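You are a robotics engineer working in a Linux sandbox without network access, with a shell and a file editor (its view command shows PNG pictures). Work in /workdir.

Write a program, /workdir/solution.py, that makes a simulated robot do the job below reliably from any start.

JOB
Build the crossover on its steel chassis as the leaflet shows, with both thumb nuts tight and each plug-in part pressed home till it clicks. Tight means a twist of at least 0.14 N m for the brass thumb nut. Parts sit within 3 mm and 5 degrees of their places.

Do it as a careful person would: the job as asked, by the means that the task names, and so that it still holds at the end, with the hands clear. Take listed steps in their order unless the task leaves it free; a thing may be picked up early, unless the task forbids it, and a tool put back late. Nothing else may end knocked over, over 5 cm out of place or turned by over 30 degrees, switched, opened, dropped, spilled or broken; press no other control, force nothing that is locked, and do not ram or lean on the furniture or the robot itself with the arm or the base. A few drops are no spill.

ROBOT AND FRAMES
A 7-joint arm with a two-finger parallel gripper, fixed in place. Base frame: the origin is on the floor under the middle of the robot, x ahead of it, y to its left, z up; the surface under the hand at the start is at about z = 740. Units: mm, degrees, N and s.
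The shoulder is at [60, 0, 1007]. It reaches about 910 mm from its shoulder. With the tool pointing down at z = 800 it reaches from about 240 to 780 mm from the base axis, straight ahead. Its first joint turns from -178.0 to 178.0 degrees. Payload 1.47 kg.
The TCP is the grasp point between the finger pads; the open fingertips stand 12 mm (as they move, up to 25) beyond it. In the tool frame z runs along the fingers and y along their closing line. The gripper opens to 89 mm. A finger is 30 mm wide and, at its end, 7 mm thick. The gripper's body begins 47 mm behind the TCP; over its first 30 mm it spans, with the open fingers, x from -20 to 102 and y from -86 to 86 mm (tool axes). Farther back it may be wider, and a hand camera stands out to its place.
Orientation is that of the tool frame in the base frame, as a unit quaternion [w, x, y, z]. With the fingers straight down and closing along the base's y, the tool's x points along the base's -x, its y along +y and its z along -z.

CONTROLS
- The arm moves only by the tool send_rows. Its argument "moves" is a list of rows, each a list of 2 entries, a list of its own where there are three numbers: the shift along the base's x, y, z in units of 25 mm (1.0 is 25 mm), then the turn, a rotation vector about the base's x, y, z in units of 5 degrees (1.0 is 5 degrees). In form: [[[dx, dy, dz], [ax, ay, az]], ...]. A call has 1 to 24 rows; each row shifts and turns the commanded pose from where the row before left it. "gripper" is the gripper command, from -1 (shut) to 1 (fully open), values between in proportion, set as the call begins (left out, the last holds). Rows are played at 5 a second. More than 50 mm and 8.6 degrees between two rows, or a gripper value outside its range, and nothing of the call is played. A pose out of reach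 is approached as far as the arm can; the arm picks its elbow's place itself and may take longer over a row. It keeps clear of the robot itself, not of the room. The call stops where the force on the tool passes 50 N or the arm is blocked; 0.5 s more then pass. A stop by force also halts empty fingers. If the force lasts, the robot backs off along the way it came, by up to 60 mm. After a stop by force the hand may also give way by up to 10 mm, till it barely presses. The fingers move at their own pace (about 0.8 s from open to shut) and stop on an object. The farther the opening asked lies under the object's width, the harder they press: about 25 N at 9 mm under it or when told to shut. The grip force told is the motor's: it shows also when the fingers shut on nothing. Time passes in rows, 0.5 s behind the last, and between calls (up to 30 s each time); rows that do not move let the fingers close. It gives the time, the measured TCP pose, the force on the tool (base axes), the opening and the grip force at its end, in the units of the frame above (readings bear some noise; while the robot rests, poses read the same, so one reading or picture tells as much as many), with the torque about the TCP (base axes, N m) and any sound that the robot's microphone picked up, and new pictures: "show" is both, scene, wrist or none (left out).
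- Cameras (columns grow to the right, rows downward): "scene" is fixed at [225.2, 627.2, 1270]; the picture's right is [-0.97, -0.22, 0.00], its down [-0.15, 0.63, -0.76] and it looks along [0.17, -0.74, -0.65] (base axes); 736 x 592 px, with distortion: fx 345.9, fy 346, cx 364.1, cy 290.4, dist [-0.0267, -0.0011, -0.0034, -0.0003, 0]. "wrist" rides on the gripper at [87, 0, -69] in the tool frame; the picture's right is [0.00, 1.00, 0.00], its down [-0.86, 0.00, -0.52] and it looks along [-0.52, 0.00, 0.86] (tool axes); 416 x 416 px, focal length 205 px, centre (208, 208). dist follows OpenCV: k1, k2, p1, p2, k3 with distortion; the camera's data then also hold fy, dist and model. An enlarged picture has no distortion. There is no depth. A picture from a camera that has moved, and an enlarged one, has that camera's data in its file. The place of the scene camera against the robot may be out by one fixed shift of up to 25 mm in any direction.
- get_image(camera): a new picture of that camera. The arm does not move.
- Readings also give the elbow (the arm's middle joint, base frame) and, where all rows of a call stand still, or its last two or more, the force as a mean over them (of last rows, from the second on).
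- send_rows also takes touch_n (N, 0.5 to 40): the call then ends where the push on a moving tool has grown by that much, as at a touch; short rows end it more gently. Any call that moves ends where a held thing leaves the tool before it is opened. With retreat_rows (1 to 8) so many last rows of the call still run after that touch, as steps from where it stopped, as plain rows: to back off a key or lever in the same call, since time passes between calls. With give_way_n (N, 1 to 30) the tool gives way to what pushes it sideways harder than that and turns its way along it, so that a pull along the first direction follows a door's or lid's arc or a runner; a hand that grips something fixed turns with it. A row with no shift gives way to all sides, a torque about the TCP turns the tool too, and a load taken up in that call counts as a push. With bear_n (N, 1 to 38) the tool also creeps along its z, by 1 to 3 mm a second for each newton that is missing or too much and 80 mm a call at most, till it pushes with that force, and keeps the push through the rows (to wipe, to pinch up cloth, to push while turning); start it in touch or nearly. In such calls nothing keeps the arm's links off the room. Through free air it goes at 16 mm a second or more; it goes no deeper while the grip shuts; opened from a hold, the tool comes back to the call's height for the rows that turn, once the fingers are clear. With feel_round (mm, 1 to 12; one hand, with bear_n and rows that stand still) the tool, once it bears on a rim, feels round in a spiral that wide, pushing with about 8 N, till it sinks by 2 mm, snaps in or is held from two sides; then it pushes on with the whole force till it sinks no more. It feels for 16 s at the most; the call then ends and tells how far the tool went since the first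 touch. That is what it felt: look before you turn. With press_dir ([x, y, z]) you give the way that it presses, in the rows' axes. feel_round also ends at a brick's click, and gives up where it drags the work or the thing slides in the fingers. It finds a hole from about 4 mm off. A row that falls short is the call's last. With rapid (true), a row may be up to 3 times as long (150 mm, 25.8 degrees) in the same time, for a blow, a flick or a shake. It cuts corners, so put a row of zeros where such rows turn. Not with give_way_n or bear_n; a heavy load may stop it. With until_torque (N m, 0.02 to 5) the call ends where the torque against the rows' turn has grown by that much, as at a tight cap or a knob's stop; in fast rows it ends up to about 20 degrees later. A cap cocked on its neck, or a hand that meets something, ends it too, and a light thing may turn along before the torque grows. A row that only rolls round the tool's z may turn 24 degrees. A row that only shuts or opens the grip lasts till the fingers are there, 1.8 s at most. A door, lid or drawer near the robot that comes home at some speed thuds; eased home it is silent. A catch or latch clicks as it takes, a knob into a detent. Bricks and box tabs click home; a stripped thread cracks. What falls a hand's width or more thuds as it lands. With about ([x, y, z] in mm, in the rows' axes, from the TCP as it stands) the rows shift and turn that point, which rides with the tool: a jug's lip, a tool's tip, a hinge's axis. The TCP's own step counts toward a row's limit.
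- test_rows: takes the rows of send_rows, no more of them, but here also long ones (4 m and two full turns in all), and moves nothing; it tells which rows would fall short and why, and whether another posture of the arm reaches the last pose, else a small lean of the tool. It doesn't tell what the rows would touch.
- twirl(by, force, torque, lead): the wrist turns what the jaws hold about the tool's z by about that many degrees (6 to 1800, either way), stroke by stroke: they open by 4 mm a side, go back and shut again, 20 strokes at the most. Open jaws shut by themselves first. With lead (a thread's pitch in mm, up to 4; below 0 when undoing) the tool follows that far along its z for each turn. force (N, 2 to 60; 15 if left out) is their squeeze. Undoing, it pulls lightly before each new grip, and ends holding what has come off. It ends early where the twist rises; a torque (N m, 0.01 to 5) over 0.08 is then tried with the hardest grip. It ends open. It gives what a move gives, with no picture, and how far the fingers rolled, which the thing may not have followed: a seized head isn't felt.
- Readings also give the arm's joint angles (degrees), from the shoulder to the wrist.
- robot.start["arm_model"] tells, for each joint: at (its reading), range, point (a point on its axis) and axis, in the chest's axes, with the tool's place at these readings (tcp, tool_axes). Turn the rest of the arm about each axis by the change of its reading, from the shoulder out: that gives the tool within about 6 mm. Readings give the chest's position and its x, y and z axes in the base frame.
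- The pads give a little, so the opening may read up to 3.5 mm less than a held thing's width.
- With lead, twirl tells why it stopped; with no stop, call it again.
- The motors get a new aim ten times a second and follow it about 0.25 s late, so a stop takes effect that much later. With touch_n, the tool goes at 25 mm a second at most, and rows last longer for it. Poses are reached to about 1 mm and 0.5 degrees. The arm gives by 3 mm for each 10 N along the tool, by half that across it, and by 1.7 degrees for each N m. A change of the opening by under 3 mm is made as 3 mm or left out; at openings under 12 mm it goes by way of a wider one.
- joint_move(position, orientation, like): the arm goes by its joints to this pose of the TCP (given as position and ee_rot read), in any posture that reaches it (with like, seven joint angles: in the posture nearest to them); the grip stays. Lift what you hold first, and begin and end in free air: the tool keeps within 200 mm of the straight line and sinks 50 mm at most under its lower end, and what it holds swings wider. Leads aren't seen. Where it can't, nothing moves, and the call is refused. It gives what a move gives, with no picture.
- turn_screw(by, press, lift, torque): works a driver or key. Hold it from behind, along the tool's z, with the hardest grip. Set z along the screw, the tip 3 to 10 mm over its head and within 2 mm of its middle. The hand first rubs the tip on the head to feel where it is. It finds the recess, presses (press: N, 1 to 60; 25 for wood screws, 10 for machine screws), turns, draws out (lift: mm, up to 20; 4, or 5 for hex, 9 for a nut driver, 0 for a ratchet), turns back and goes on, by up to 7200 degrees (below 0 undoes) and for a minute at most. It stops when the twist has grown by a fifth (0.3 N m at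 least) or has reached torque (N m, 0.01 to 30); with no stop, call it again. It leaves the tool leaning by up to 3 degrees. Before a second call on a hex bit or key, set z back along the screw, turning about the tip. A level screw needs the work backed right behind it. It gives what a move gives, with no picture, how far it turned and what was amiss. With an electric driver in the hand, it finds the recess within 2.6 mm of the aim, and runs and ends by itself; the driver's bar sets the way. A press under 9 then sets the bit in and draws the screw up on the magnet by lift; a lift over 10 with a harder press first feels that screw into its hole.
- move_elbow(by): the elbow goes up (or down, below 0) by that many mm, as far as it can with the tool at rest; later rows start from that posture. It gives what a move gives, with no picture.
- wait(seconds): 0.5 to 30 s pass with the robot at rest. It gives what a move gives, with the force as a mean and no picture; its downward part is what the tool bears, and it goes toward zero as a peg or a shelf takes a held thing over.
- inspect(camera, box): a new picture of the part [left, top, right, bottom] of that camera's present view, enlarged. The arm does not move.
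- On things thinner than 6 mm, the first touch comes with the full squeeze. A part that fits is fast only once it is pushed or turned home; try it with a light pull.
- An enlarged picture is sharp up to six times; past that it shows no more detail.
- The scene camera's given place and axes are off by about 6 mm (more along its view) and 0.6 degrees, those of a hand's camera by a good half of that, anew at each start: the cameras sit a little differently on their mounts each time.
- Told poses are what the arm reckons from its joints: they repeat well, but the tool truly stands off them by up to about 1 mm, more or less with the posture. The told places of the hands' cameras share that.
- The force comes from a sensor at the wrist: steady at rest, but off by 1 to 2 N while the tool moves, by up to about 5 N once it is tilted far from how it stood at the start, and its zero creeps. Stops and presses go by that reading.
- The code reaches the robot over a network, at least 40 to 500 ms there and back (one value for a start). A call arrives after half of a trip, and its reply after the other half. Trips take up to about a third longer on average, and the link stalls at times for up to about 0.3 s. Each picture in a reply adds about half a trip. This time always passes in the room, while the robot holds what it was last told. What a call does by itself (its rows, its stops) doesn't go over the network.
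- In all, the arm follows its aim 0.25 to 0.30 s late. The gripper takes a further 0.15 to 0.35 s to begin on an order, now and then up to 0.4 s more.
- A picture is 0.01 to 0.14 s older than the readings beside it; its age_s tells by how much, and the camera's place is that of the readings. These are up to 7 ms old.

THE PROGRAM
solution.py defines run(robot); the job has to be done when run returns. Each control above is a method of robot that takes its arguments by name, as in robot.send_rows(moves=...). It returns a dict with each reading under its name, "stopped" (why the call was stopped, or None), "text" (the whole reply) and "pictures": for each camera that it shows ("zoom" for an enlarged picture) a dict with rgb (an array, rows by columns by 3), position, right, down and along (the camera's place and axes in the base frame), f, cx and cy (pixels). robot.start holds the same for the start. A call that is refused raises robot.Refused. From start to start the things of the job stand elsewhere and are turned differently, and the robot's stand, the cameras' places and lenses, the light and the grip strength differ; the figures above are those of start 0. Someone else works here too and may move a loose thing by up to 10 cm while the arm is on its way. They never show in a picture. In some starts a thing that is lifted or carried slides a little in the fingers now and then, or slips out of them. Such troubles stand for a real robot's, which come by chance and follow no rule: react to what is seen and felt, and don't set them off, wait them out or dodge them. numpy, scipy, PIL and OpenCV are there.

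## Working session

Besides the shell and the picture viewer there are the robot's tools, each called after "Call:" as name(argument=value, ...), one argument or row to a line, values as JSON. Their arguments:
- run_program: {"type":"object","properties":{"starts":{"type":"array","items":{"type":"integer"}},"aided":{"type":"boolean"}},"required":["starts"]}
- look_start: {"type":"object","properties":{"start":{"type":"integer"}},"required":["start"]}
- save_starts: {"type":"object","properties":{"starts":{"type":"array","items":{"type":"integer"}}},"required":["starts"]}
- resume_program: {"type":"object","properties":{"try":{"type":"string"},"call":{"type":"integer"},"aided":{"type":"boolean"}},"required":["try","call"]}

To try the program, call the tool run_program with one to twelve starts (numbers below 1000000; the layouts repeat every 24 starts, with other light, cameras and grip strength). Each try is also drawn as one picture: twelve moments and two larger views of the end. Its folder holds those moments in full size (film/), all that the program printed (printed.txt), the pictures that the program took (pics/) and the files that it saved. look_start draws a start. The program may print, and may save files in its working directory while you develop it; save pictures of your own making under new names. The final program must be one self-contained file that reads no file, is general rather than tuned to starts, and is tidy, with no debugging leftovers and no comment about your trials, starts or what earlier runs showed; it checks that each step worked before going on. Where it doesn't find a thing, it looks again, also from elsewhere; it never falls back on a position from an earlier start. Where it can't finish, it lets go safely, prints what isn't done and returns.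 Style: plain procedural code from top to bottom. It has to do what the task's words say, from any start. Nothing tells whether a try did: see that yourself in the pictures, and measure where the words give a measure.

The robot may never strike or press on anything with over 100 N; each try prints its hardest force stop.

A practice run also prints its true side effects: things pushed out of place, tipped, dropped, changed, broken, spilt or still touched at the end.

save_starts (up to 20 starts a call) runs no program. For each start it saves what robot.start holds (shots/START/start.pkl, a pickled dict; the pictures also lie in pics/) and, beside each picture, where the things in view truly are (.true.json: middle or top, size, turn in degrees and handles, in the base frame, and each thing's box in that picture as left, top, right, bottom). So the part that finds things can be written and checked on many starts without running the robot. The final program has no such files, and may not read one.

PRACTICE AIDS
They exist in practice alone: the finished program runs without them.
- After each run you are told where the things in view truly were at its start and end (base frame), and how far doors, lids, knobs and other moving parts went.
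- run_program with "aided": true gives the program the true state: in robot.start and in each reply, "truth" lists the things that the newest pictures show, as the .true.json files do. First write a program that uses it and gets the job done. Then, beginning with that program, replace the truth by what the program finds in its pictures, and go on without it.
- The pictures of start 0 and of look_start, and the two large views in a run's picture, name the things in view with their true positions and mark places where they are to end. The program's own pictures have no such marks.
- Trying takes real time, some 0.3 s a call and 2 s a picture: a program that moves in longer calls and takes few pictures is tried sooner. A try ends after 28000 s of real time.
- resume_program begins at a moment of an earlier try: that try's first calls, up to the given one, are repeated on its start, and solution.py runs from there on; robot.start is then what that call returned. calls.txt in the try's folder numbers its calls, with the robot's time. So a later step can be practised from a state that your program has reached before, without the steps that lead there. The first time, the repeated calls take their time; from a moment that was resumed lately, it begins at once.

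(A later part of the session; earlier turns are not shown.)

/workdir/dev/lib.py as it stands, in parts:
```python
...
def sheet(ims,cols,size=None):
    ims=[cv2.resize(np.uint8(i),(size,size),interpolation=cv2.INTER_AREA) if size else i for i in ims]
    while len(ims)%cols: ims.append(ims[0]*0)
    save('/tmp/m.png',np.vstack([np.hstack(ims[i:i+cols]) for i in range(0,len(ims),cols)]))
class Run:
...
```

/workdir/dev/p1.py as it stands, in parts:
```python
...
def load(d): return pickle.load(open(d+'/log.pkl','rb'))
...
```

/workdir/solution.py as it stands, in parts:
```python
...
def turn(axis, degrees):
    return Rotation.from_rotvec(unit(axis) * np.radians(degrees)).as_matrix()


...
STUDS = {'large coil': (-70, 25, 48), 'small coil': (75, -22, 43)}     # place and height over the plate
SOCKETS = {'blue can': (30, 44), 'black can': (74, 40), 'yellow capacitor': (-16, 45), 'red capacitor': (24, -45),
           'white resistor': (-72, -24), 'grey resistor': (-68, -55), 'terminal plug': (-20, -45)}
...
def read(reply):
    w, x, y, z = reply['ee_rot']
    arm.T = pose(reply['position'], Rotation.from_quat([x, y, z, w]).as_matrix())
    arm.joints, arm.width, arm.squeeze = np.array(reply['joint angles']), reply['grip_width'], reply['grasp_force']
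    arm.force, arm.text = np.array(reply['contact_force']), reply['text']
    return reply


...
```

Call:
run_program(
  starts=[241,243,245,247,249,251,253,255,257,259,261,263],
)

```text
start 241: the program ran to its end; ended at 2017 s after 890 calls; force stops 0; side effects: none; picture: runs/031_start241/film.png
truly, at the start (base frame, mm): crossover chassis middle [715.0, 170.0, 770.0], turned -90.0 degrees; nylon spacer middle [508.0, 558.0, 746.0], turned 96.0 degrees; nylon spacer middle [624.0, 321.0, 746.0], turned -64.0 degrees; circuit board middle [565.0, 402.0, 768.0], turned -172.0 degrees; large copper coil middle [820.0, -10.0, 760.0], turned 50.0 degrees; small copper coil middle [719.0, -3.0, 757.0], turned -80.0 degrees; brass thumb nut middle [786.0, -183.0, 754.0], turned 85.0 degrees; brass thumb nut middle [691.0, -239.0, 748.0], turned 5.0 degrees; can capacitor middle [762.0, -259.0, 753.0], turned -100.0 degrees; can capacitor middle [582.0, -144.0, 754.0], turned -149.0 degrees; film capacitor middle [728.0, -97.0, 757.0], turned 144.0 degrees; film capacitor middle [677.0, -101.0, 755.0], turned -74.0 degrees; ceramic resistor middle [576.0, -59.0, 751.0], turned -27.0 degrees; ceramic resistor middle [733.0, -192.0, 754.0], turned -18.0 degrees; terminal plug middle [670.0, -171.0, 756.0], turned 90.0 degrees; blue shorts middle [503.0, -393.0, 830.0], its own corners (two of the hem, then the upper outer ends) [[523.0, -349.0, 807.0], [374.0, -366.0, 765.0], [393.0, -462.0, 773.0], [536.0, -469.0, 764.0]], the middle of its top edge [435.0, -405.0, 780.0], 18% lying open
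truly, at the end (base frame, mm): crossover chassis middle [639.0, 163.0, 770.0], turned -82.0 degrees; circuit board middle [638.0, 162.0, 775.0], turned -82.0 degrees; large copper coil middle [653.0, 235.0, 779.0], turned -47.0 degrees; small copper coil middle [627.0, 84.0, 777.0], turned 2.0 degrees; brass thumb nut middle [627.0, 85.0, 793.0], turned 84.0 degrees; brass thumb nut middle [654.0, 235.0, 798.0], turned -110.0 degrees; can capacitor middle [686.0, 138.0, 787.0], turned -130.0 degrees; can capacitor middle [688.0, 94.0, 783.0], turned -138.0 degrees; film capacitor middle [681.0, 184.0, 781.0], turned -82.0 degrees; film capacitor middle [597.0, 132.0, 779.0], turned 98.0 degrees; ceramic resistor middle [605.0, 230.0, 777.0], turned -82.0 degrees; ceramic resistor middle [575.0, 222.0, 777.0], turned -82.0 degrees; terminal plug middle [591.0, 176.0, 778.0], turned -82.0 degrees; circuit board rest middle [715.0, 460.0, 750.0], turned -90.0 degrees; component board middle [715.0, -110.0, 744.0], turned -90.0 degrees; crossover leaflet middle [991.0, 78.0, 873.0], turned -88.0 degrees
Setback: the fingers did not close on the grey resistor as they should.
The crossover is built.

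start 243: the program ran to its end; ended at 1410 s after 739 calls; force stops 0; side effects: none; picture: runs/031_start243/film.png
truly, at the start (base frame, mm): crossover chassis middle [615.0, 236.0, 770.0], turned 90.0 degrees; nylon spacer middle [496.0, 468.0, 746.0], turned 179.0 degrees; nylon spacer middle [399.0, 557.0, 746.0], turned -55.0 degrees; circuit board middle [641.0, 516.0, 772.0], turned 67.0 degrees; large copper coil middle [763.0, 8.0, 760.0], turned 175.0 degrees; small copper coil middle [794.0, -75.0, 755.0], turned -28.0 degrees; brass thumb nut middle [762.0, -187.0, 750.0], turned -178.0 degrees; brass thumb nut middle [555.0, -179.0, 754.0], turned 132.0 degrees; can capacitor middle [696.0, 79.0, 757.0], turned 51.0 degrees; can capacitor middle [564.0, -10.0, 758.0], turned -48.0 degrees; film capacitor middle [631.0, -19.0, 757.0], turned -83.0 degrees; film capacitor middle [625.0, -145.0, 760.0], turned -90.0 degrees; ceramic resistor middle [541.0, -75.0, 754.0], turned 172.0 degrees; ceramic resistor middle [612.0, -83.0, 754.0], turned 100.0 degrees; terminal plug middle [525.0, -130.0, 748.0], turned -113.0 degrees
truly, at the end (base frame, mm): crossover chassis middle [589.0, 224.0, 770.0], turned 82.0 degrees; nylon spacer middle [544.0, 336.0, 757.0], turned 37.0 degrees; circuit board middle [588.0, 225.0, 775.0], turned 82.0 degrees; large copper coil middle [554.0, 159.0, 779.0], turned -132.0 degrees; small copper coil middle [621.0, 296.0, 777.0], turned -140.0 degrees; brass thumb nut middle [621.0, 295.0, 793.0], turned 69.0 degrees; brass thumb nut middle [554.0, 158.0, 798.0], turned 80.0 degrees; can capacitor middle [549.0, 260.0, 787.0], turned -150.0 degrees; can capacitor middle [559.0, 304.0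, 783.0], turned 161.0 degrees; film capacitor middle [541.0, 215.0, 781.0], turned -98.0 degrees; film capacitor middle [636.0, 242.0, 779.0], turned 82.0 degrees; ceramic resistor middle [602.0, 150.0, 777.0], turned -98.0 degrees; ceramic resistor middle [633.0, 150.0, 777.0], turned -98.0 degrees; terminal plug middle [630.0, 199.0, 778.0], turned -98.0 degrees; component board middle [665.0, -60.0, 744.0], turned -90.0 degrees; crossover leaflet middle [931.0, 254.0, 873.0], turned -88.0 degrees
The crossover is built.

start 245: the program ran to its end; ended at 1618 s after 796 calls; force stops 0; side effects: none; picture: runs/031_start245/film.png
truly, at the start (base frame, mm): crossover chassis middle [572.0, 132.0, 770.0], turned -154.0 degrees; nylon spacer middle [547.0, 454.0, 754.0], turned 26.0 degrees; nylon spacer middle [580.0, 529.0, 754.0], turned 121.0 degrees; nylon spacer middle [596.0, 298.0, 754.0], turned 53.0 degrees; nylon spacer middle [561.0, 366.0, 754.0], turned -105.0 degrees; circuit board middle [735.0, 418.0, 772.0], turned 1.0 degrees; large copper coil middle [761.0, -50.0, 760.0], turned 27.0 degrees; small copper coil middle [796.0, -169.0, 755.0], turned 30.0 degrees; brass thumb nut middle [724.0, -276.0, 754.0], turned 57.0 degrees; brass thumb nut middle [628.0, -288.0, 750.0], turned 173.0 degrees; can capacitor middle [677.0, -57.0, 761.0], turned -75.0 degrees; can capacitor middle [669.0, -217.0, 758.0], turned 45.0 degrees; film capacitor middle [527.0, -162.0, 753.0], turned 40.0 degrees; film capacitor middle [623.0, -221.0, 755.0], turned 1.0 degrees; ceramic resistor middle [529.0, -109.0, 751.0], turned -43.0 degrees; ceramic resistor middle [564.0, -213.0, 754.0], turned -144.0 degrees
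truly, at the end (base frame, mm): crossover chassis middle [572.0, 132.0, 770.0], turned -154.0 degrees; nylon spacer middle [639.0, 232.0, 757.0], turned 99.0 degrees; circuit board middle [572.0, 133.0, 775.0], turned -154.0 degrees; large copper coil middle [647.0, 141.0, 779.0], turned 38.0 degrees; small copper coil middle [495.0, 118.0, 777.0], turned 61.0 degrees; brass thumb nut middle [495.0, 119.0, 793.0], turned 55.0 degrees; brass thumb nut middle [646.0, 141.0, 798.0], turned 71.0 degrees; can capacitor middle [565.0, 80.0, 787.0], turned -137.0 degrees; can capacitor middle [523.0, 64.0, 783.0], turned 166.0 degrees; film capacitor middle [606.0, 99.0, 781.0], turned 26.0 degrees; film capacitor middle [531.0, 163.0, 779.0], turned 26.0 degrees; ceramic resistor middle [626.0, 186.0, 777.0], turned 26.0 degrees; ceramic resistor middle [609.0, 212.0, 777.0], turned 27.0 degrees; terminal plug middle [570.0, 182.0, 778.0], turned 26.0 degrees; circuit board rest middle [665.0, 410.0, 750.0], turned -90.0 degrees; crossover leaflet middle [942.0, 107.0, 873.0], turned -92.0 degrees
Setback: a move was cut short: stopped in row 2: the held thing left the tool; the commanded pose is now the measured one.
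Setback: a move was cut short: stopped in row 4: the held thing left the tool; the commanded pose is now the measured one.
The crossover is built.

start 247: the program ran to its end; ended at 1791 s after 921 calls; force stops 0; side effects: none; picture: runs/031_start247/film.png
truly, at the start (base frame, mm): crossover chassis middle [719.0, 186.0, 770.0], turned -89.0 degrees; nylon spacer middle [569.0, 602.0, 746.0], turned -103.0 degrees; nylon spacer middle [523.0, 467.0, 746.0], turned -70.0 degrees; nylon spacer middle [578.0, 283.0, 746.0], turned 118.0 degrees; nylon spacer middle [598.0, 364.0, 754.0], turned -91.0 degrees; circuit board middle [630.0, 501.0, 772.0], turned 20.0 degrees; large copper coil middle [745.0, -186.0, 760.0], turned -11.0 degrees; small copper coil middle [679.0, 20.0, 755.0], turned -1.0 degrees; brass thumb nut middle [793.0, -2.0, 750.0], turned 93.0 degrees; can capacitor middle [741.0, -8.0, 761.0], turned -60.0 degrees; can capacitor middle [625.0, -137.0, 758.0], turned 13.0 degrees; film capacitor middle [669.0, -115.0, 757.0], turned 26.0 degrees; film capacitor middle [585.0, -38.0, 755.0], turned -33.0 degrees; ceramic resistor middle [546.0, -146.0, 754.0], turned 71.0 degrees; ceramic resistor middle [681.0, -50.0, 754.0], turned 123.0 degrees; terminal plug middle [536.0, -86.0, 754.0], turned -43.0 degrees
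truly, at the end (base frame, mm): crossover chassis middle [637.0, 178.0, 770.0], turned -91.0 degrees; nylon spacer middle [579.0, 284.0, 757.0], turned 36.0 degrees; circuit board middle [637.0, 177.0, 775.0], turned -91.0 degrees; large copper coil middle [664.0, 247.0, 779.0], turned -95.0 degrees; small copper coil middle [615.0, 103.0, 777.0], turned 31.0 degrees; brass thumb nut middle [663.0, 247.0, 798.0], turned 135.0 degrees; brass thumb nut middle [614.0, 103.0, 793.0], turned -59.0 degrees; can capacitor middle [681.0, 146.0, 787.0], turned -117.0 degrees; can capacitor middle [676.0, 102.0, 783.0], turned 10.0 degrees; film capacitor middle [683.0, 192.0, 781.0], turned -91.0 degrees; film capacitor middle [592.0, 154.0, 779.0], turned -91.0 degrees; ceramic resistor middle [615.0, 249.0, 777.0], turned 89.0 degrees; ceramic resistor middle [584.0, 246.0, 777.0], turned 89.0 degrees; terminal plug middle [593.0, 198.0, 778.0], turned -91.0 degrees; circuit board rest middle [665.0, 460.0, 750.0], turned -90.0 degrees; crossover leaflet middle [933.0, 127.0, 873.0], turned -91.0 degrees
Setback: the small coil does not lie flat on its seat.
Setback: the yellow capacitor sits askew in the fingers.
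The crossover is built.

start 249: the program ran to its end; ended at 1595 s after 812 calls; force stops 0; side effects: none; picture: runs/031_start249/film.png
truly, at the start (base frame, mm): crossover chassis middle [677.0, 132.0, 770.0], turned -93.0 degrees; nylon spacer middle [552.0, 243.0, 746.0], turned -10.0 degrees; circuit board middle [678.0, 385.0, 772.0], turned 7.0 degrees; large copper coil middle [701.0, -70.0, 760.0], turned -125.0 degrees; small copper coil middle [791.0, -160.0, 756.0], turned -127.0 degrees; brass thumb nut middle [714.0, -199.0, 754.0], turned -105.0 degrees; brass thumb nut middle [649.0, -275.0, 754.0], turned -15.0 degrees; can capacitor middle [783.0, -302.0, 753.0], turned -138.0 degrees; can capacitor middle [648.0, -139.0, 758.0], turned -44.0 degrees; film capacitor middle [549.0, -146.0, 757.0], turned 168.0 degrees; film capacitor middle [614.0, -212.0, 755.0], turned -15.0 degrees; ceramic resistor middle [590.0, -90.0, 757.0], turned -90.0 degrees; ceramic resistor middle [665.0, -202.0, 754.0], turned 180.0 degrees; terminal plug middle [665.0, -233.0, 756.0], turned -98.0 degrees; component board middle [665.0, -160.0, 744.0], turned -90.0 degrees; blue shorts middle [453.0, -443.0, 830.0], its own corners (two of the hem, then the upper outer ends) [[473.0, -399.0, 807.0], [324.0, -416.0, 765.0], [343.0, -512.0, 773.0], [486.0, -519.0, 764.0]], the middle of its top edge [385.0, -455.0, 780.0], 18% lying open
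truly, at the end (base frame, mm): crossover chassis middle [625.0, 123.0, 770.0], turned -111.0 degrees; circuit board middle [626.0, 123.0, 775.0], turned -111.0 degrees; large copper coil middle [675.0, 180.0, 779.0], turned 124.0 degrees; small copper coil middle [578.0, 61.0, 777.0], turned -61.0 degrees; brass thumb nut middle [674.0, 179.0, 798.0], turned -108.0 degrees; brass thumb nut middle [578.0, 61.0, 793.0], turned -6.0 degrees; can capacitor middle [657.0, 79.0, 787.0], turned 58.0 degrees; can capacitor middle [637.0, 40.0, 783.0], turned -47.0 degrees; film capacitor middle [674.0, 122.0, 781.0], turned 69.0 degrees; film capacitor middle [575.0, 116.0, 779.0], turned 70.0 degrees; ceramic resistor middle [629.0, 199.0, 777.0], turned -111.0 degrees; ceramic resistor middle [599.0, 206.0, 777.0], turned -110.0 degrees; terminal plug middle [591.0, 158.0, 778.0], turned 70.0 degrees; circuit board rest middle [665.0, 410.0, 750.0], turned -90.0 degrees; crossover leaflet middle [918.0, 169.0, 873.0], turned -90.0 degrees; component board middle [664.0, -160.0, 744.0], turned -90.0 degrees
The crossover is built.

start 251: the program ran to its end; ended at 1917 s after 968 calls; force stops 0; side effects: none; picture: runs/031_start251/film.png
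truly, at the start (base frame, mm): crossover chassis middle [685.0, 162.0, 770.0], turned -85.0 degrees; nylon spacer middle [648.0, 582.0, 754.0], turned -58.0 degrees; nylon spacer middle [533.0, 350.0, 746.0], turned -165.0 degrees; circuit board middle [554.0, 435.0, 770.0], turned 144.0 degrees; large copper coil middle [740.0, -35.0, 760.0], turned -90.0 degrees; small copper coil middle [790.0, -129.0, 756.0], turned 19.0 degrees; brass thumb nut middle [727.0, -242.0, 751.0], turned -175.0 degrees; brass thumb nut middle [671.0, -213.0, 754.0], turned -56.0 degrees; can capacitor middle [670.0, -30.0, 768.0], turned -90.0 degrees; can capacitor middle [527.0, -90.0, 750.0], turned -130.0 degrees; film capacitor middle [590.0, -152.0, 757.0], turned 6.0 degrees; film capacitor middle [535.0, -174.0, 752.0], turned 167.0 degrees; ceramic resistor middle [615.0, -197.0, 754.0], turned 166.0 degrees; ceramic resistor middle [660.0, -76.0, 754.0], turned 125.0 degrees; terminal plug middle [539.0, -40.0, 755.0], turned 41.0 degrees
truly, at the end (base frame, mm): crossover chassis middle [661.0, 162.0, 770.0], turned -75.0 degrees; circuit board middle [662.0, 162.0, 775.0], turned -75.0 degrees; large copper coil middle [668.0, 236.0, 779.0], turned -180.0 degrees; small copper coil middle [660.0, 84.0, 777.0], turned 124.0 degrees; brass thumb nut middle [667.0, 237.0, 798.0], turned 121.0 degrees; brass thumb nut middle [659.0, 84.0, 793.0], turned -71.0 degrees; can capacitor middle [712.0, 144.0, 787.0], turned -71.0 degrees; can capacitor middle [719.0, 101.0, 783.0], turned 57.0 degrees; film capacitor middle [701.0, 189.0, 781.0], turned -75.0 degrees; film capacitor middle [624.0, 127.0, 779.0], turned 105.0 degrees; ceramic resistor middle [620.0, 226.0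, 777.0], turned -76.0 degrees; ceramic resistor middle [591.0, 214.0, 777.0], turned 104.0 degrees; terminal plug middle [613.0, 170.0, 778.0], turned 105.0 degrees; component board middle [665.0, -110.0, 744.0], turned -90.0 degrees; crossover leaflet middle [948.0, 186.0, 873.0], turned -93.0 degrees; circuit board rest middle [665.0, 460.0, 750.0], turned -90.0 degrees
Setback: the spacer is not where it was.
Setback: the nut is no longer there.
Setback: a swing was cut short: the held thing left the tool; the commanded pose is now the measured one.
Setback: the nut is not where it was.
Setback: a swing was cut short: the held thing left the tool; the commanded pose is now the measured one.
Setback: a swing was cut short: the held thing left the tool; the commanded pose is now the measured one.
The crossover is built.

start 253: the program ran to its end; ended at 1494 s after 812 calls; force stops 0; side effects: none; picture: runs/031_start253/film.png
truly, at the start (base frame, mm): crossover chassis middle [588.0, 121.0, 770.0], turned 172.0 degrees; nylon spacer middle [508.0, 441.0, 746.0], turned -100.0 degrees; nylon spacer middle [434.0, 400.0, 746.0], turned -66.0 degrees; nylon spacer middle [551.0, 243.0, 746.0], turned 19.0 degrees; nylon spacer middle [524.0, 325.0, 746.0], turned 174.0 degrees; circuit board middle [669.0, 444.0, 772.0], turned -10.0 degrees; large copper coil middle [740.0, -85.0, 760.0], turned -90.0 degrees; small copper coil middle [775.0, -179.0, 757.0], turned 14.0 degrees; brass thumb nut middle [795.0, -127.0, 748.0], turned 21.0 degrees; brass thumb nut middle [463.0, -291.0, 746.0], turned -85.0 degrees; can capacitor middle [693.0, 5.0, 753.0], turned -124.0 degrees; can capacitor middle [690.0, -111.0, 758.0], turned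 -29.0 degrees; film capacitor middle [527.0, -109.0, 749.0], turned -78.0 degrees; film capacitor middle [653.0, -235.0, 755.0], turned -108.0 degrees; ceramic resistor middle [665.0, -177.0, 754.0], turned 70.0 degrees; ceramic resistor middle [574.0, -137.0, 754.0], turned 158.0 degrees
truly, at the end (base frame, mm): crossover chassis middle [587.0, 120.0, 770.0], turned 172.0 degrees; nylon spacer middle [700.0, 165.0, 757.0], turned 104.0 degrees; nylon spacer middle [475.0, 75.0, 757.0], turned -19.0 degrees; circuit board middle [587.0, 119.0, 775.0], turned 172.0 degrees; large copper coil middle [654.0, 85.0, 779.0], turned 67.0 degrees; small copper coil middle [516.0, 152.0, 777.0], turned 21.0 degrees; brass thumb nut middle [516.0, 152.0, 793.0], turned 28.0 degrees; brass thumb nut middle [653.0, 86.0, 798.0], turned 173.0 degrees; can capacitor middle [551.0, 80.0, 787.0], turned 34.0 degrees; can capacitor middle [508.0, 90.0, 783.0], turned -109.0 degrees; film capacitor middle [596.0, 73.0, 781.0], turned -8.0 degrees; film capacitor middle [569.0, 167.0, 779.0], turned 172.0 degrees; ceramic resistor middle [661.0, 133.0, 777.0], turned 172.0 degrees; ceramic resistor middle [662.0, 164.0, 777.0], turned 172.0 degrees; terminal plug middle [613.0, 161.0, 778.0], turned -9.0 degrees; circuit board rest middle [665.0, 410.0, 750.0], turned -90.0 degrees
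Setback: the spacer is no longer there.
Setback: the fingers met something at the spacer: stopped in row 12: the force on the tool changed by as much as was asked; the commanded pose now lies on the row's line, as far along as the tool got.
Setback: the fingers met something at the spacer: stopped in row 12: the force on the tool changed by as much as was asked; the commanded pose now lies on the row's line, as far along as the tool got.
Setback: the fingers met something at the spacer: stopped in row 13: the force on the tool changed by as much as was asked; the commanded pose now lies on the row's line, as far along as the tool got.
Setback: the spacer is not where it was.
Setback: a move was cut short: stopped in row 4: the held thing left the tool; the commanded pose is now the measured one.
The crossover is built.

start 255: the program ran to its end; ended at 1728 s after 883 calls; force stops 0; side effects: none; picture: runs/031_start255/film.png
truly, at the start (base frame, mm): crossover chassis middle [721.0, 185.0, 770.0], turned -87.0 degrees; nylon spacer middle [482.0, 528.0, 746.0], turned -58.0 degrees; nylon spacer middle [507.0, 457.0, 746.0], turned 24.0 degrees; nylon spacer middle [574.0, 358.0, 746.0], turned 87.0 degrees; nylon spacer middle [590.0, 269.0, 746.0], turned -6.0 degrees; circuit board middle [695.0, 489.0, 772.0], turned -173.0 degrees; large copper coil middle [816.0, -6.0, 760.0], turned 148.0 degrees; small copper coil middle [775.0, -113.0, 757.0], turned 154.0 degrees; brass thumb nut middle [834.0, -177.0, 754.0], turned 129.0 degrees; brass thumb nut middle [646.0, -247.0, 746.0], turned 105.0 degrees; can capacitor middle [711.0, 4.0, 761.0], turned 56.0 degrees; can capacitor middle [735.0, -52.0, 758.0], turned 23.0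 degrees; film capacitor middle [638.0, -192.0, 757.0], turned 88.0 degrees; film capacitor middle [671.0, -113.0, 755.0], turned 49.0 degrees; ceramic resistor middle [640.0, -40.0, 757.0], turned -90.0 degrees; ceramic resistor middle [599.0, -93.0, 754.0], turned 13.0 degrees
truly, at the end (base frame, mm): crossover chassis middle [646.0, 163.0, 770.0], turned -90.0 degrees; nylon spacer middle [586.0, 268.0, 757.0], turned -11.0 degrees; circuit board middle [647.0, 162.0, 775.0], turned -90.0 degrees; large copper coil middle [672.0, 232.0, 779.0], turned 41.0 degrees; small copper coil middle [624.0, 89.0, 777.0], turned -126.0 degrees; brass thumb nut middle [671.0, 233.0, 798.0], turned 123.0 degrees; brass thumb nut middle [624.0, 88.0, 793.0], turned -3.0 degrees; can capacitor middle [691.0, 132.0, 787.0], turned 31.0 degrees; can capacitor middle [686.0, 88.0, 783.0], turned -3.0 degrees; film capacitor middle [692.0, 178.0, 781.0], turned 90.0 degrees; film capacitor middle [602.0, 138.0, 779.0], turned 90.0 degrees; ceramic resistor middle [623.0, 234.0, 777.0], turned -90.0 degrees; ceramic resistor middle [592.0, 230.0, 777.0], turned -90.0 degrees; terminal plug middle [602.0, 182.0, 778.0], turned 89.0 degrees; circuit board rest middle [715.0, 460.0, 750.0], turned -90.0 degrees; component board middle [715.0, -110.0, 744.0], turned -90.0 degrees
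Setback: the spacer is no longer there.
Setback: the spacer is not where it was.
Setback: the yellow capacitor sits askew in the fingers.
Setback: the yellow capacitor sits askew in the fingers.
The crossover is built.

start 257: the program ran to its end; ended at 1867 s after 962 calls; force stops 0; side effects: none; picture: runs/031_start257/film.png
truly, at the start (base frame, mm): crossover chassis middle [629.0, 184.0, 770.0], turned 11.0 degrees; nylon spacer middle [499.0, 396.0, 746.0], turned -169.0 degrees; nylon spacer middle [569.0, 585.0, 754.0], turned 135.0 degrees; nylon spacer middle [535.0, 358.0, 746.0], turned -92.0 degrees; circuit board middle [672.0, 422.0, 772.0], turned -162.0 degrees; large copper coil middle [674.0, -14.0, 760.0], turned -116.0 degrees; small copper coil middle [740.0, -115.0, 757.0], turned -90.0 degrees; brass thumb nut middle [795.0, -220.0, 748.0], turned -102.0 degrees; brass thumb nut middle [569.0, -239.0, 748.0], turned -148.0 degrees; can capacitor middle [775.0, -54.0, 761.0], turned 3.0 degrees; can capacitor middle [522.0, -114.0, 750.0], turned -83.0 degrees; film capacitor middle [525.0, -159.0, 753.0], turned -175.0 degrees; film capacitor middle [676.0, -97.0, 755.0], turned -105.0 degrees; ceramic resistor middle [546.0, -64.0, 754.0], turned 173.0 degrees; ceramic resistor middle [631.0, -172.0, 754.0], turned -93.0 degrees; terminal plug middle [668.0, -141.0, 756.0], turned -140.0 degrees
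truly, at the end (base frame, mm): crossover chassis middle [597.0, 175.0, 770.0], turned 17.0 degrees; circuit board middle [597.0, 176.0, 775.0], turned 17.0 degrees; large copper coil middle [523.0, 178.0, 779.0], turned -99.0 degrees; small copper coil middle [675.0, 176.0, 777.0], turned -17.0 degrees; brass thumb nut middle [675.0, 176.0, 793.0], turned 51.0 degrees; brass thumb nut middle [523.0, 179.0, 798.0], turned -60.0 degrees; can capacitor middle [613.0, 226.0, 787.0], turned -150.0 degrees; can capacitor middle [656.0, 236.0, 783.0], turned -117.0 degrees; film capacitor middle [568.0, 214.0, 781.0], turned 17.0 degrees; film capacitor middle [633.0, 140.0, 779.0], turned -163.0 degrees; ceramic resistor middle [535.0, 131.0, 777.0], turned -163.0 degrees; ceramic resistor middle [548.0, 103.0, 777.0], turned 17.0 degrees; terminal plug middle [591.0, 127.0, 778.0], turned -163.0 degrees; component board middle [665.0, -110.0, 744.0], turned -90.0 degrees; crossover leaflet middle [947.0, 178.0, 873.0], turned -86.0 degrees; circuit board rest middle [680.0, 463.0, 750.0], turned -90.0 degrees
Setback: a swing was cut short: the held thing left the tool; the commanded pose is now the measured one.
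Setback: a move was cut short: stopped in row 3: the held thing left the tool; the commanded pose is now the measured one.
Setback: a swing was cut short: the held thing left the tool; the commanded pose is now the measured one.
Setback: a swing was cut short: the held thing left the tool; the commanded pose is now the measured one.
The crossover is built.

start 259: the program ran to its end; ended at 1654 s after 843 calls; force stops 0; side effects: none; picture: runs/031_start259/film.png
truly, at the start (base frame, mm): crossover chassis middle [762.0, 161.0, 770.0], turned 97.0 degrees; nylon spacer middle [529.0, 549.0, 746.0], turned 106.0 degrees; nylon spacer middle [517.0, 420.0, 746.0], turned -70.0 degrees; nylon spacer middle [693.0, 322.0, 749.0], turned -105.0 degrees; nylon spacer middle [592.0, 319.0, 746.0], turned -157.0 degrees; circuit board middle [656.0, 466.0, 769.0], turned 92.0 degrees; large copper coil middle [774.0, -45.0, 760.0], turned -96.0 degrees; small copper coil middle [841.0, -132.0, 756.0], turned 68.0 degrees; brass thumb nut middle [843.0, -219.0, 750.0], turned 52.0 degrees; brass thumb nut middle [688.0, -226.0, 754.0], turned 123.0 degrees; can capacitor middle [720.0, -30.0, 768.0], turned -90.0 degrees; can capacitor middle [517.0, -113.0, 750.0], turned 175.0 degrees; film capacitor middle [577.0, -172.0, 749.0], turned 87.0 degrees; film capacitor middle [697.0, -184.0, 755.0], turned -175.0 degrees; ceramic resistor middle [648.0, -59.0, 754.0], turned 51.0 degrees; ceramic resistor middle [706.0, -146.0, 754.0], turned 157.0 degrees
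truly, at the end (base frame, mm): crossover chassis middle [642.0, 163.0, 770.0], turned 87.0 degrees; circuit board middle [642.0, 163.0, 775.0], turned 87.0 degrees; large copper coil middle [613.0, 95.0, 779.0], turned -49.0 degrees; small copper coil middle [668.0, 237.0, 777.0], turned 31.0 degrees; brass thumb nut middle [668.0, 236.0, 793.0], turned 70.0 degrees; brass thumb nut middle [613.0, 94.0, 798.0], turned 60.0 degrees; can capacitor middle [599.0, 195.0, 787.0], turned -77.0 degrees; can capacitor middle [605.0, 239.0, 783.0], turned -15.0 degrees; film capacitor middle [596.0, 149.0, 781.0], turned 87.0 degrees; film capacitor middle [688.0, 185.0, 779.0], turned -93.0 degrees; ceramic resistor middle [662.0, 90.0, 777.0], turned 87.0 degrees; ceramic resistor middle [693.0, 92.0, 777.0], turned 87.0 degrees; terminal plug middle [686.0, 141.0, 778.0], turned 87.0 degrees; component board middle [715.0, -110.0, 744.0], turned -90.0 degrees; crossover leaflet middle [995.0, 117.0, 873.0], turned -92.0 degrees; circuit board rest middle [715.0, 460.0, 750.0], turned -90.0 degrees
Setback: the spacer is not where it was.
The crossover is built.

start 261: the program ran to its end; ended at 1725 s after 891 calls; force stops 0; side effects: none; picture: runs/031_start261/film.png
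truly, at the start (base frame, mm): crossover chassis middle [640.0, 140.0, 770.0], turned 180.0 degrees; nylon spacer middle [535.0, 487.0, 746.0], turned -20.0 degrees; nylon spacer middle [525.0, 272.0, 746.0], turned 121.0 degrees; circuit board middle [505.0, 351.0, 764.0], turned -150.0 degrees; large copper coil middle [763.0, -42.0, 760.0], turned 53.0 degrees; small copper coil middle [780.0, -236.0, 757.0], turned -173.0 degrees; brass thumb nut middle [779.0, -158.0, 754.0], turned -105.0 degrees; brass thumb nut middle [613.0, -294.0, 746.0], turned -88.0 degrees; can capacitor middle [648.0, -79.0, 761.0], turned 22.0 degrees; can capacitor middle [523.0, -214.0, 750.0], turned 175.0 degrees; film capacitor middle [636.0, -167.0, 757.0], turned 88.0 degrees; film capacitor middle [585.0, -217.0, 755.0], turned -87.0 degrees; ceramic resistor middle [687.0, -194.0, 754.0], turned 167.0 degrees; ceramic resistor middle [660.0, -122.0, 754.0], turned -179.0 degrees; terminal plug middle [521.0, -131.0, 748.0], turned -170.0 degrees; blue shorts middle [453.0, -443.0, 830.0], its own corners (two of the hem, then the upper outer ends) [[473.0, -399.0, 807.0], [324.0, -416.0, 765.0], [343.0, -512.0, 773.0], [486.0, -519.0, 764.0]], the middle of its top edge [385.0, -455.0, 780.0], 18% lying open
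truly, at the end (base frame, mm): crossover chassis middle [606.0, 137.0, 770.0], turned -176.0 degrees; nylon spacer middle [497.0, 189.0, 757.0], turned -86.0 degrees; nylon spacer middle [706.0, 204.0, 757.0], turned 31.0 degrees; circuit board middle [607.0, 137.0, 775.0], turned -176.0 degrees; large copper coil middle [678.0, 117.0, 779.0], turned 56.0 degrees; small copper coil middle [530.0, 153.0, 777.0], turned -153.0 degrees; brass thumb nut middle [678.0, 117.0, 798.0], turned -120.0 degrees; brass thumb nut middle [530.0, 153.0, 793.0], turned -176.0 degrees; can capacitor middle [580.0, 91.0, 787.0], turned -94.0 degrees; can capacitor middle [536.0, 92.0, 783.0], turned 22.0 degrees; film capacitor middle [626.0, 94.0, 781.0], turned 4.0 degrees; film capacitor middle [579.0, 180.0, 779.0], turned 4.0 degrees; ceramic resistor middle [677.0, 167.0, 777.0], turned 3.0 degrees; ceramic resistor middle [670.0, 197.0, 777.0], turned -176.0 degrees; terminal plug middle [623.0, 184.0, 778.0], turned 4.0 degrees; circuit board rest middle [665.0, 410.0, 750.0], turned -90.0 degrees
Setback: the chassis is not where it was.
Setback: the fingers met something at the spacer: stopped in row 12: the force on the tool changed by as much as was asked; the commanded pose now lies on the row's line, as far along as the tool got.
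Setback: the spacer is not where it was.
Setback: a swing was cut short: the held thing left the tool; the commanded pose is now the measured one.
Setback: a swing was cut short: the held thing left the tool; the commanded pose is now the measured one.
Setback: a move was cut short: stopped in row 1: the held thing left the tool; the commanded pose is now the measured one.
The crossover is built.

start 263: the program ran to its end; ended at 1952 s after 1113 calls; force stops 0; side effects: none; picture: runs/031_start263/film.png
truly, at the start (base frame, mm): crossover chassis middle [608.0, 133.0, 770.0], turned -178.0 degrees; nylon spacer middle [492.0, 503.0, 746.0], turned 146.0 degrees; nylon spacer middle [584.0, 281.0, 754.0], turned -117.0 degrees; nylon spacer middle [647.0, 261.0, 746.0], turned -66.0 degrees; circuit board middle [595.0, 390.0, 772.0], turned 172.0 degrees; large copper coil middle [703.0, -24.0, 757.0], turned 38.0 degrees; small copper coil middle [714.0, -161.0, 757.0], turned 139.0 degrees; brass thumb nut middle [771.0, -278.0, 754.0], turned -179.0 degrees; brass thumb nut middle [695.0, -245.0, 754.0], turned -90.0 degrees; can capacitor middle [836.0, -147.0, 753.0], turned -139.0 degrees; can capacitor middle [585.0, -164.0, 758.0], turned 89.0 degrees; film capacitor middle [652.0, -247.0, 757.0], turned -154.0 degrees; film capacitor middle [529.0, -185.0, 752.0], turned 145.0 degrees; ceramic resistor middle [606.0, -108.0, 754.0], turned -123.0 degrees; ceramic resistor middle [533.0, -254.0, 750.0], turned -81.0 degrees; terminal plug middle [523.0, -103.0, 748.0], turned -77.0 degrees
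truly, at the end (base frame, mm): crossover chassis middle [608.0, 132.0, 770.0], turned -178.0 degrees; nylon spacer middle [501.0, 189.0, 757.0], turned -179.0 degrees; nylon spacer middle [710.0, 195.0, 757.0], turned 68.0 degrees; circuit board middle [608.0, 131.0, 775.0], turned -178.0 degrees; large copper coil middle [678.0, 110.0, 779.0], turned 86.0 degrees; small copper coil middle [533.0, 151.0, 777.0], turned 140.0 degrees; brass thumb nut middle [678.0, 109.0, 798.0], turned -66.0 degrees; brass thumb nut middle [532.0, 152.0, 793.0], turned 16.0 degrees; can capacitor middle [580.0, 87.0, 787.0], turned -7.0 degrees; can capacitor middle [535.0, 89.0, 783.0], turned 125.0 degrees; film capacitor middle [626.0, 87.0, 781.0], turned -178.0 degrees; film capacitor middle [583.0, 176.0, 779.0], turned 2.0 degrees; ceramic resistor middle [680.0, 157.0, 777.0], turned 1.0 degrees; ceramic resistor middle [675.0, 188.0, 777.0], turned -178.0 degrees; terminal plug middle [627.0, 177.0, 778.0], turned 2.0 degrees; circuit board rest middle [665.0, 410.0, 750.0], turned -90.0 degrees
Setback: the spacer sits askew in the fingers.
Setback: a move was cut short: stopped in row 4: the held thing left the tool; the commanded pose is now the measured one.
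Setback: a move was cut short: stopped in row 1: the held thing left the tool; the commanded pose is now the measured one.
Setback: a swing was cut short: the held thing left the tool; the commanded pose is now the measured one.
Setback: the fingers met something at the nut: stopped in row 11: the force on the tool changed by as much as was asked; the commanded pose now lies on the row's line, as far along as the tool got.
Setback: a swing was cut short: the held thing left the tool; the commanded pose is now the measured one.
Setback: the fingers met something at the nut: stopped in row 11: the force on the tool changed by as much as was asked; the commanded pose now lies on the row's line, as far along as the tool got.
Setback: the fingers met something at the nut: stopped in row 10: the force on the tool changed by as much as was asked; the commanded pose now lies on the row's line, as far along as the tool got.
Setback: the yellow capacitor is not where it was.
Setback: the white resistor is no longer there.
Setback: the white resistor is no longer there.
The crossover is built.
```

```bash
cd /workdir && cmp solution.py dev/final_v3.py && ls runs/031_start263 && head -c 600 runs/031_start263/calls.txt && grep -n "^TIGHT\|TIGHT =\|TIGHT," solution.py | head -3; grep -n "^SOCKETS" -A3 solution.py; for d in runs/031_start*; do echo $d slips $(grep -c "left the tool" $d/printed.txt) twirls $(grep -c twirl $d/calls.txt) torque $(grep -c "torque asked" $d/calls.txt) snaps $(grep -ci "snap\|click" $d/calls.txt) thuds $(grep -ci "thud" $d/calls.txt) cracks $(grep -ci "crack" $d/calls.txt); done
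cat > /tmp/chk.py <<'E'
import numpy as np
D={241:((639,163,-82),[(638,162,-82),(653,235),(627,84),(627,85),(654,235),(686,138),(688,94),(681,184,-82),(597,132,98),(605,230,-82),(575,222,-82),(591,176,-82)]),
243:((589,224,82),[(588,225,82),(554,159),(621,296),(621,295),(554,158),(549,260),(559,304),(541,215,-98),(636,242,82),(602,150,-98),(633,150,-98),(630,199,-98)]),
245:((572,132,-154),[(572,133,-154),(647,141),(495,118),(495,119),(646,141),(565,80),(523,64),(606,99,26),(531,163,26),(626,186,26),(609,212,27),(570,182,26)]),
247:((637,178,-91),[(637,177,-91),(664,247),(615,103),(614,103),(663,247),(681,146),(676,102),(683,192,-91),(592,154,-91),(615,249,89),(584,246,89),(593,198,-91)]),
249:((625,123,-111),[(626,123,-111),(675,180),(578,61),(578,61),(674,179),(657,79),(637,40),(674,122,69),(575,116,70),(629,199,-111),(599,206,-110),(591,158,70)]),
251:((661,162,-75),[(662,162,-75),(668,236),(660,84),(659,84),(667,237),(712,144),(719,101),(701,189,-75),(624,127,105),(620,226,-76),(591,214,104),(613,170,105)]),
253:((587,120,172),[(587,119,172),(654,85),(516,152),(516,152),(653,86),(551,80),(508,90),(596,73,-8),(569,167,172),(661,133,172),(662,164,172),(613,161,-9)]),
255:((646,163,-90),[(647,162,-90),(672,232),(624,89),(624,88),(671,233),(691,132),(686,88),(692,178,90),(602,138,90),(623,234,-90),(592,230,-90),(602,182,89)]),
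257:((597,175,17),[(597,176,17),(523,178),(675,176),(675,176),(523,179),(613,226),(656,236),(568,214,17),(633,140,-163),(535,131,-163),(548,103,17),(591,127,-163)]),
259:((642,163,87),[(642,163,87),(613,95),(668,237),(668,236),(613,94),(599,195),(605,239),(596,149,87),(688,185,-93),(662,90,87),(693,92,87),(686,141,87)]),
261:((606,137,-176),[(607,137,-176),(678,117),(530,153),(530,153),(678,117),(580,91),(536,92),(626,94,4),(579,180,4),(677,167,3),(670,197,-176),(623,184,4)]),
263:((608,132,-178),[(608,131,-178),(678,110),(533,151),(532,152),(678,109),(580,87),(535,89),(626,87,-178),(583,176,2),(680,157,1),(675,188,-178),(627,177,2)])}
exec(open('/workdir/solution.py').read())
nom=[(0,0),STUDS['large coil'][:2],STUDS['small coil'][:2],STUDS['small coil'][:2],STUDS['large coil'][:2]]+list(SOCKETS.values())
for s,((x,y,a),P) in D.items():
    R=turn(Z,a)[:2,:2]
    L=[(np.array(p[:2])-(x,y))@R for p in P]
    e=[min(np.linalg.norm(l-np.array(n)) for n in nom) for l in L]
    an=[abs((p[2]-a+90)%180-90) for p in P if len(p)==3]
    print(s,'worst mm %.1f'%max(e),'worst deg',max(an))
E
python3 /tmp/chk.py
```

```text
calls.txt
film
film.png
pics
printed.txt
solution.py
1 3.3 s joint_move
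2 4.1 s send_rows
3 4.2 s inspect
4 4.3 s inspect
5 6.5 s joint_move
6 6.6 s inspect
7 6.8 s inspect
8 8.1 s joint_move
9 8.2 s inspect
10 8.3 s inspect
11 11.0 s send_rows
12 11.1 s inspect
13 13.2 s joint_move
14 13.2 s inspect
15 14.7 s joint_move
16 14.8 s inspect
17 16.1 s joint_move
18 16.2 s inspect
19 17.5 s joint_move
20 17.6 s inspect
21 19.9 s joint_move
22 19.9 s inspect
23 22.5 s joint_move
24 22.6 s inspect
25 23.9 s joint_move
26 24.0 s inspect
27 25.3 s joint_move
28 25.4 s inspect
29 26.9 s joint_move
30 27.0 s inspect
31 28.3 s joint_move
32 28.3 s inspect
174:PITCH, THREAD, TIGHT = 1.0, 6.1, 0.2      # a nut's lead, how far it runs down, and its torque in N m
169:SOCKETS = {'blue can': (30, 44), 'black can': (74, 40), 'yellow capacitor': (-16, 45), 'red capacitor': (24, -45),
170-           'white resistor': (-72, -24), 'grey resistor': (-68, -55), 'terminal plug': (-20, -45)}
171-PRINTED = ('yellow capacitor', 'red capacitor', 'white resistor', 'grey resistor')
172-MAT, PLATE, PIN, SPACER, BOARD, SOCKET = 8, 11, 22, 12, 4, 5      # heights
runs/031_start241 slips 0 twirls 10 torque 0 snaps 0 thuds 0 cracks 0
runs/031_start243 slips 0 twirls 10 torque 0 snaps 0 thuds 0 cracks 0
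runs/031_start245 slips 2 twirls 10 torque 0 snaps 0 thuds 0 cracks 0
runs/031_start247 slips 0 twirls 10 torque 0 snaps 0 thuds 0 cracks 0
runs/031_start249 slips 0 twirls 10 torque 0 snaps 0 thuds 0 cracks 0
runs/031_start251 slips 3 twirls 10 torque 0 snaps 0 thuds 0 cracks 0
runs/031_start253 slips 1 twirls 10 torque 0 snaps 0 thuds 0 cracks 0
runs/031_start255 slips 0 twirls 10 torque 0 snaps 0 thuds 0 cracks 0
runs/031_start257 slips 4 twirls 10 torque 0 snaps 0 thuds 0 cracks 0
runs/031_start259 slips 0 twirls 10 torque 0 snaps 0 thuds 0 cracks 0
runs/031_start261 slips 3 twirls 10 torque 0 snaps 0 thuds 0 cracks 0
runs/031_start263 slips 4 twirls 10 torque 0 snaps 0 thuds 0 cracks 0
241 worst mm 1.8 worst deg 0
243 worst mm 1.4 worst deg 0
245 worst mm 1.4 worst deg 1
247 worst mm 1.6 worst deg 0
249 worst mm 1.7 worst deg 1
251 worst mm 1.1 worst deg 1
253 worst mm 1.3 worst deg 1
255 worst mm 1.4 worst deg 1
257 worst mm 1.1 worst deg 0
259 worst mm 0.9 worst deg 0
261 worst mm 1.3 worst deg 1
263 worst mm 1.7 worst deg 1
```

View /workdir/runs/031_start263/film.png

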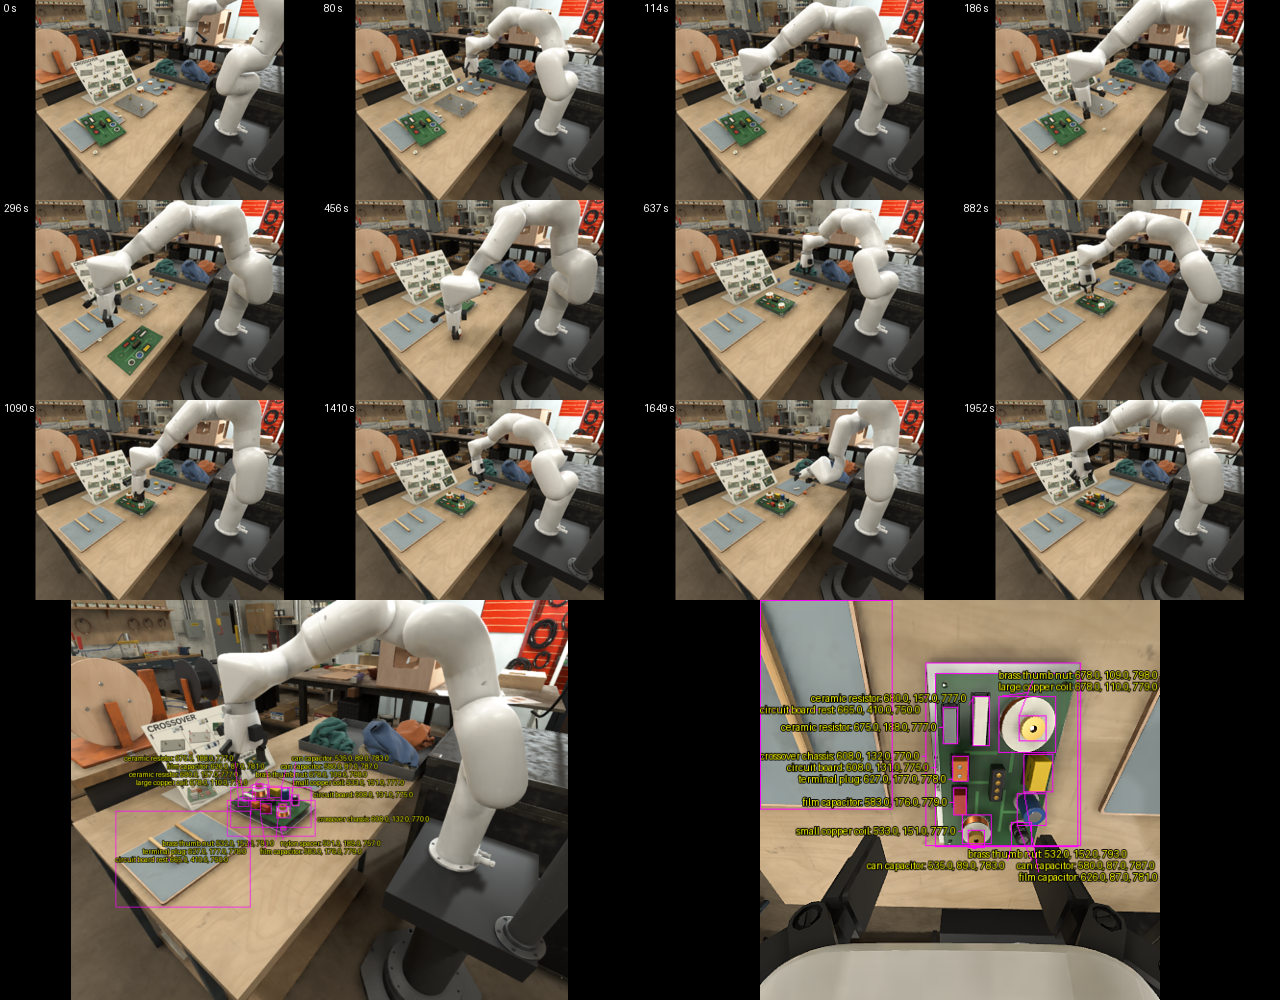

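```bash
cd /workdir && ls runs/031_start263/pics | sed -n '1,6p' && cat $(ls runs/031_start263/pics/*.json | sed -n 5p) | head -c 700; echo; cat > /tmp/sp.py <<'E'
import glob,json,numpy as np,cv2,re
C={241:(639,163),243:(589,224),245:(572,132),247:(637,178),249:(625,123),251:(661,162),253:(587,120),255:(646,163),257:(597,175),259:(642,163),261:(606,137),263:(608,132)}
ims=[]
for s,c in C.items():
    best=None; c=np.array([*c,751.])
    for j in sorted(glob.glob(f'runs/031_start{s}/pics/*.json'),key=lambda f:int(re.findall(r'/(\d+)_',f)[-1])):
        d=json.load(open(j))
        if 'position' not in d: continue
        p=np.array(d['position']); v=c-p; z=v@d['along']
        if z<=0 or not 190<p[2]-751<300: continue
        u=d['f']*(v@d['right'])/z+d['cx']; w=d['f']*(v@d['down'])/z+d['cy']
        im=cv2.imread(j[:-5]+'.png')
        if im is None: continue
        H,W=im.shape[:2]
        if abs(u-W/2)>0.15*W or abs(w-H/2)>0.2*H or not 200<W*z/d['f']<420: continue
        q=im[int(w)-40:int(w)+40,int(u)-40:int(u)+40].astype(float)
        if ((q[...,1]>q[...,2]*1.2)&(q[...,1]>q[...,0]*1.15)).mean()<0.05: best=(j,im)
    im=cv2.resize(best[1],(380,380),interpolation=cv2.INTER_AREA); cv2.putText(im,f'{s} '+best[0].split('/')[-1][:4],(5,22),0,0.7,(0,0,255),2); ims.append(im)
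cv2.imwrite('/tmp/m.png',np.vstack([np.hstack(ims[i:i+4]) for i in (0,4,8)]))
E
python3 /tmp/sp.py
```

```text
000_scene.json
000_scene.png
000_wrist.json
000_wrist.png
003_zoom.json
003_zoom.png
{"position": [639.7, -87.7, 1108.9], "right": [0.0032, -1.0, -0.0002], "down": [-0.994, -0.0032, 0.1096], "along": [-0.1096, -0.0001, -0.994], "f": 517.0, "cx": 431.1, "cy": 17.6, "age_s": 0.109}
```

View /tmp/m.png

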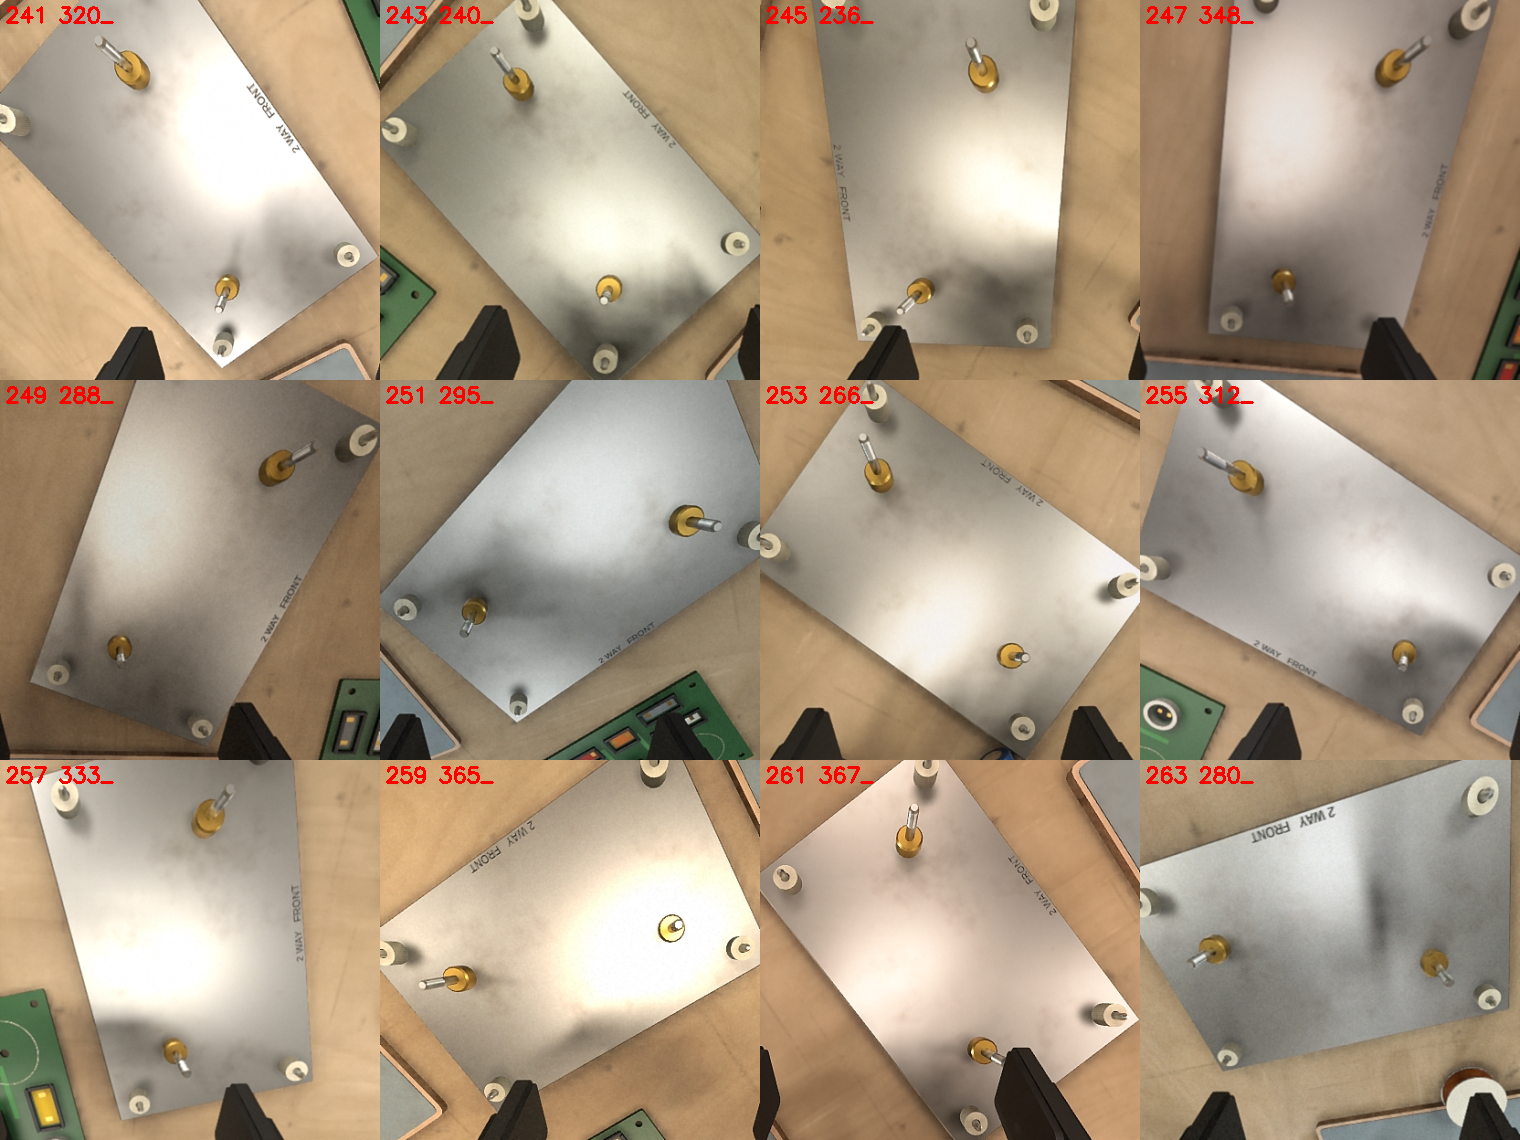

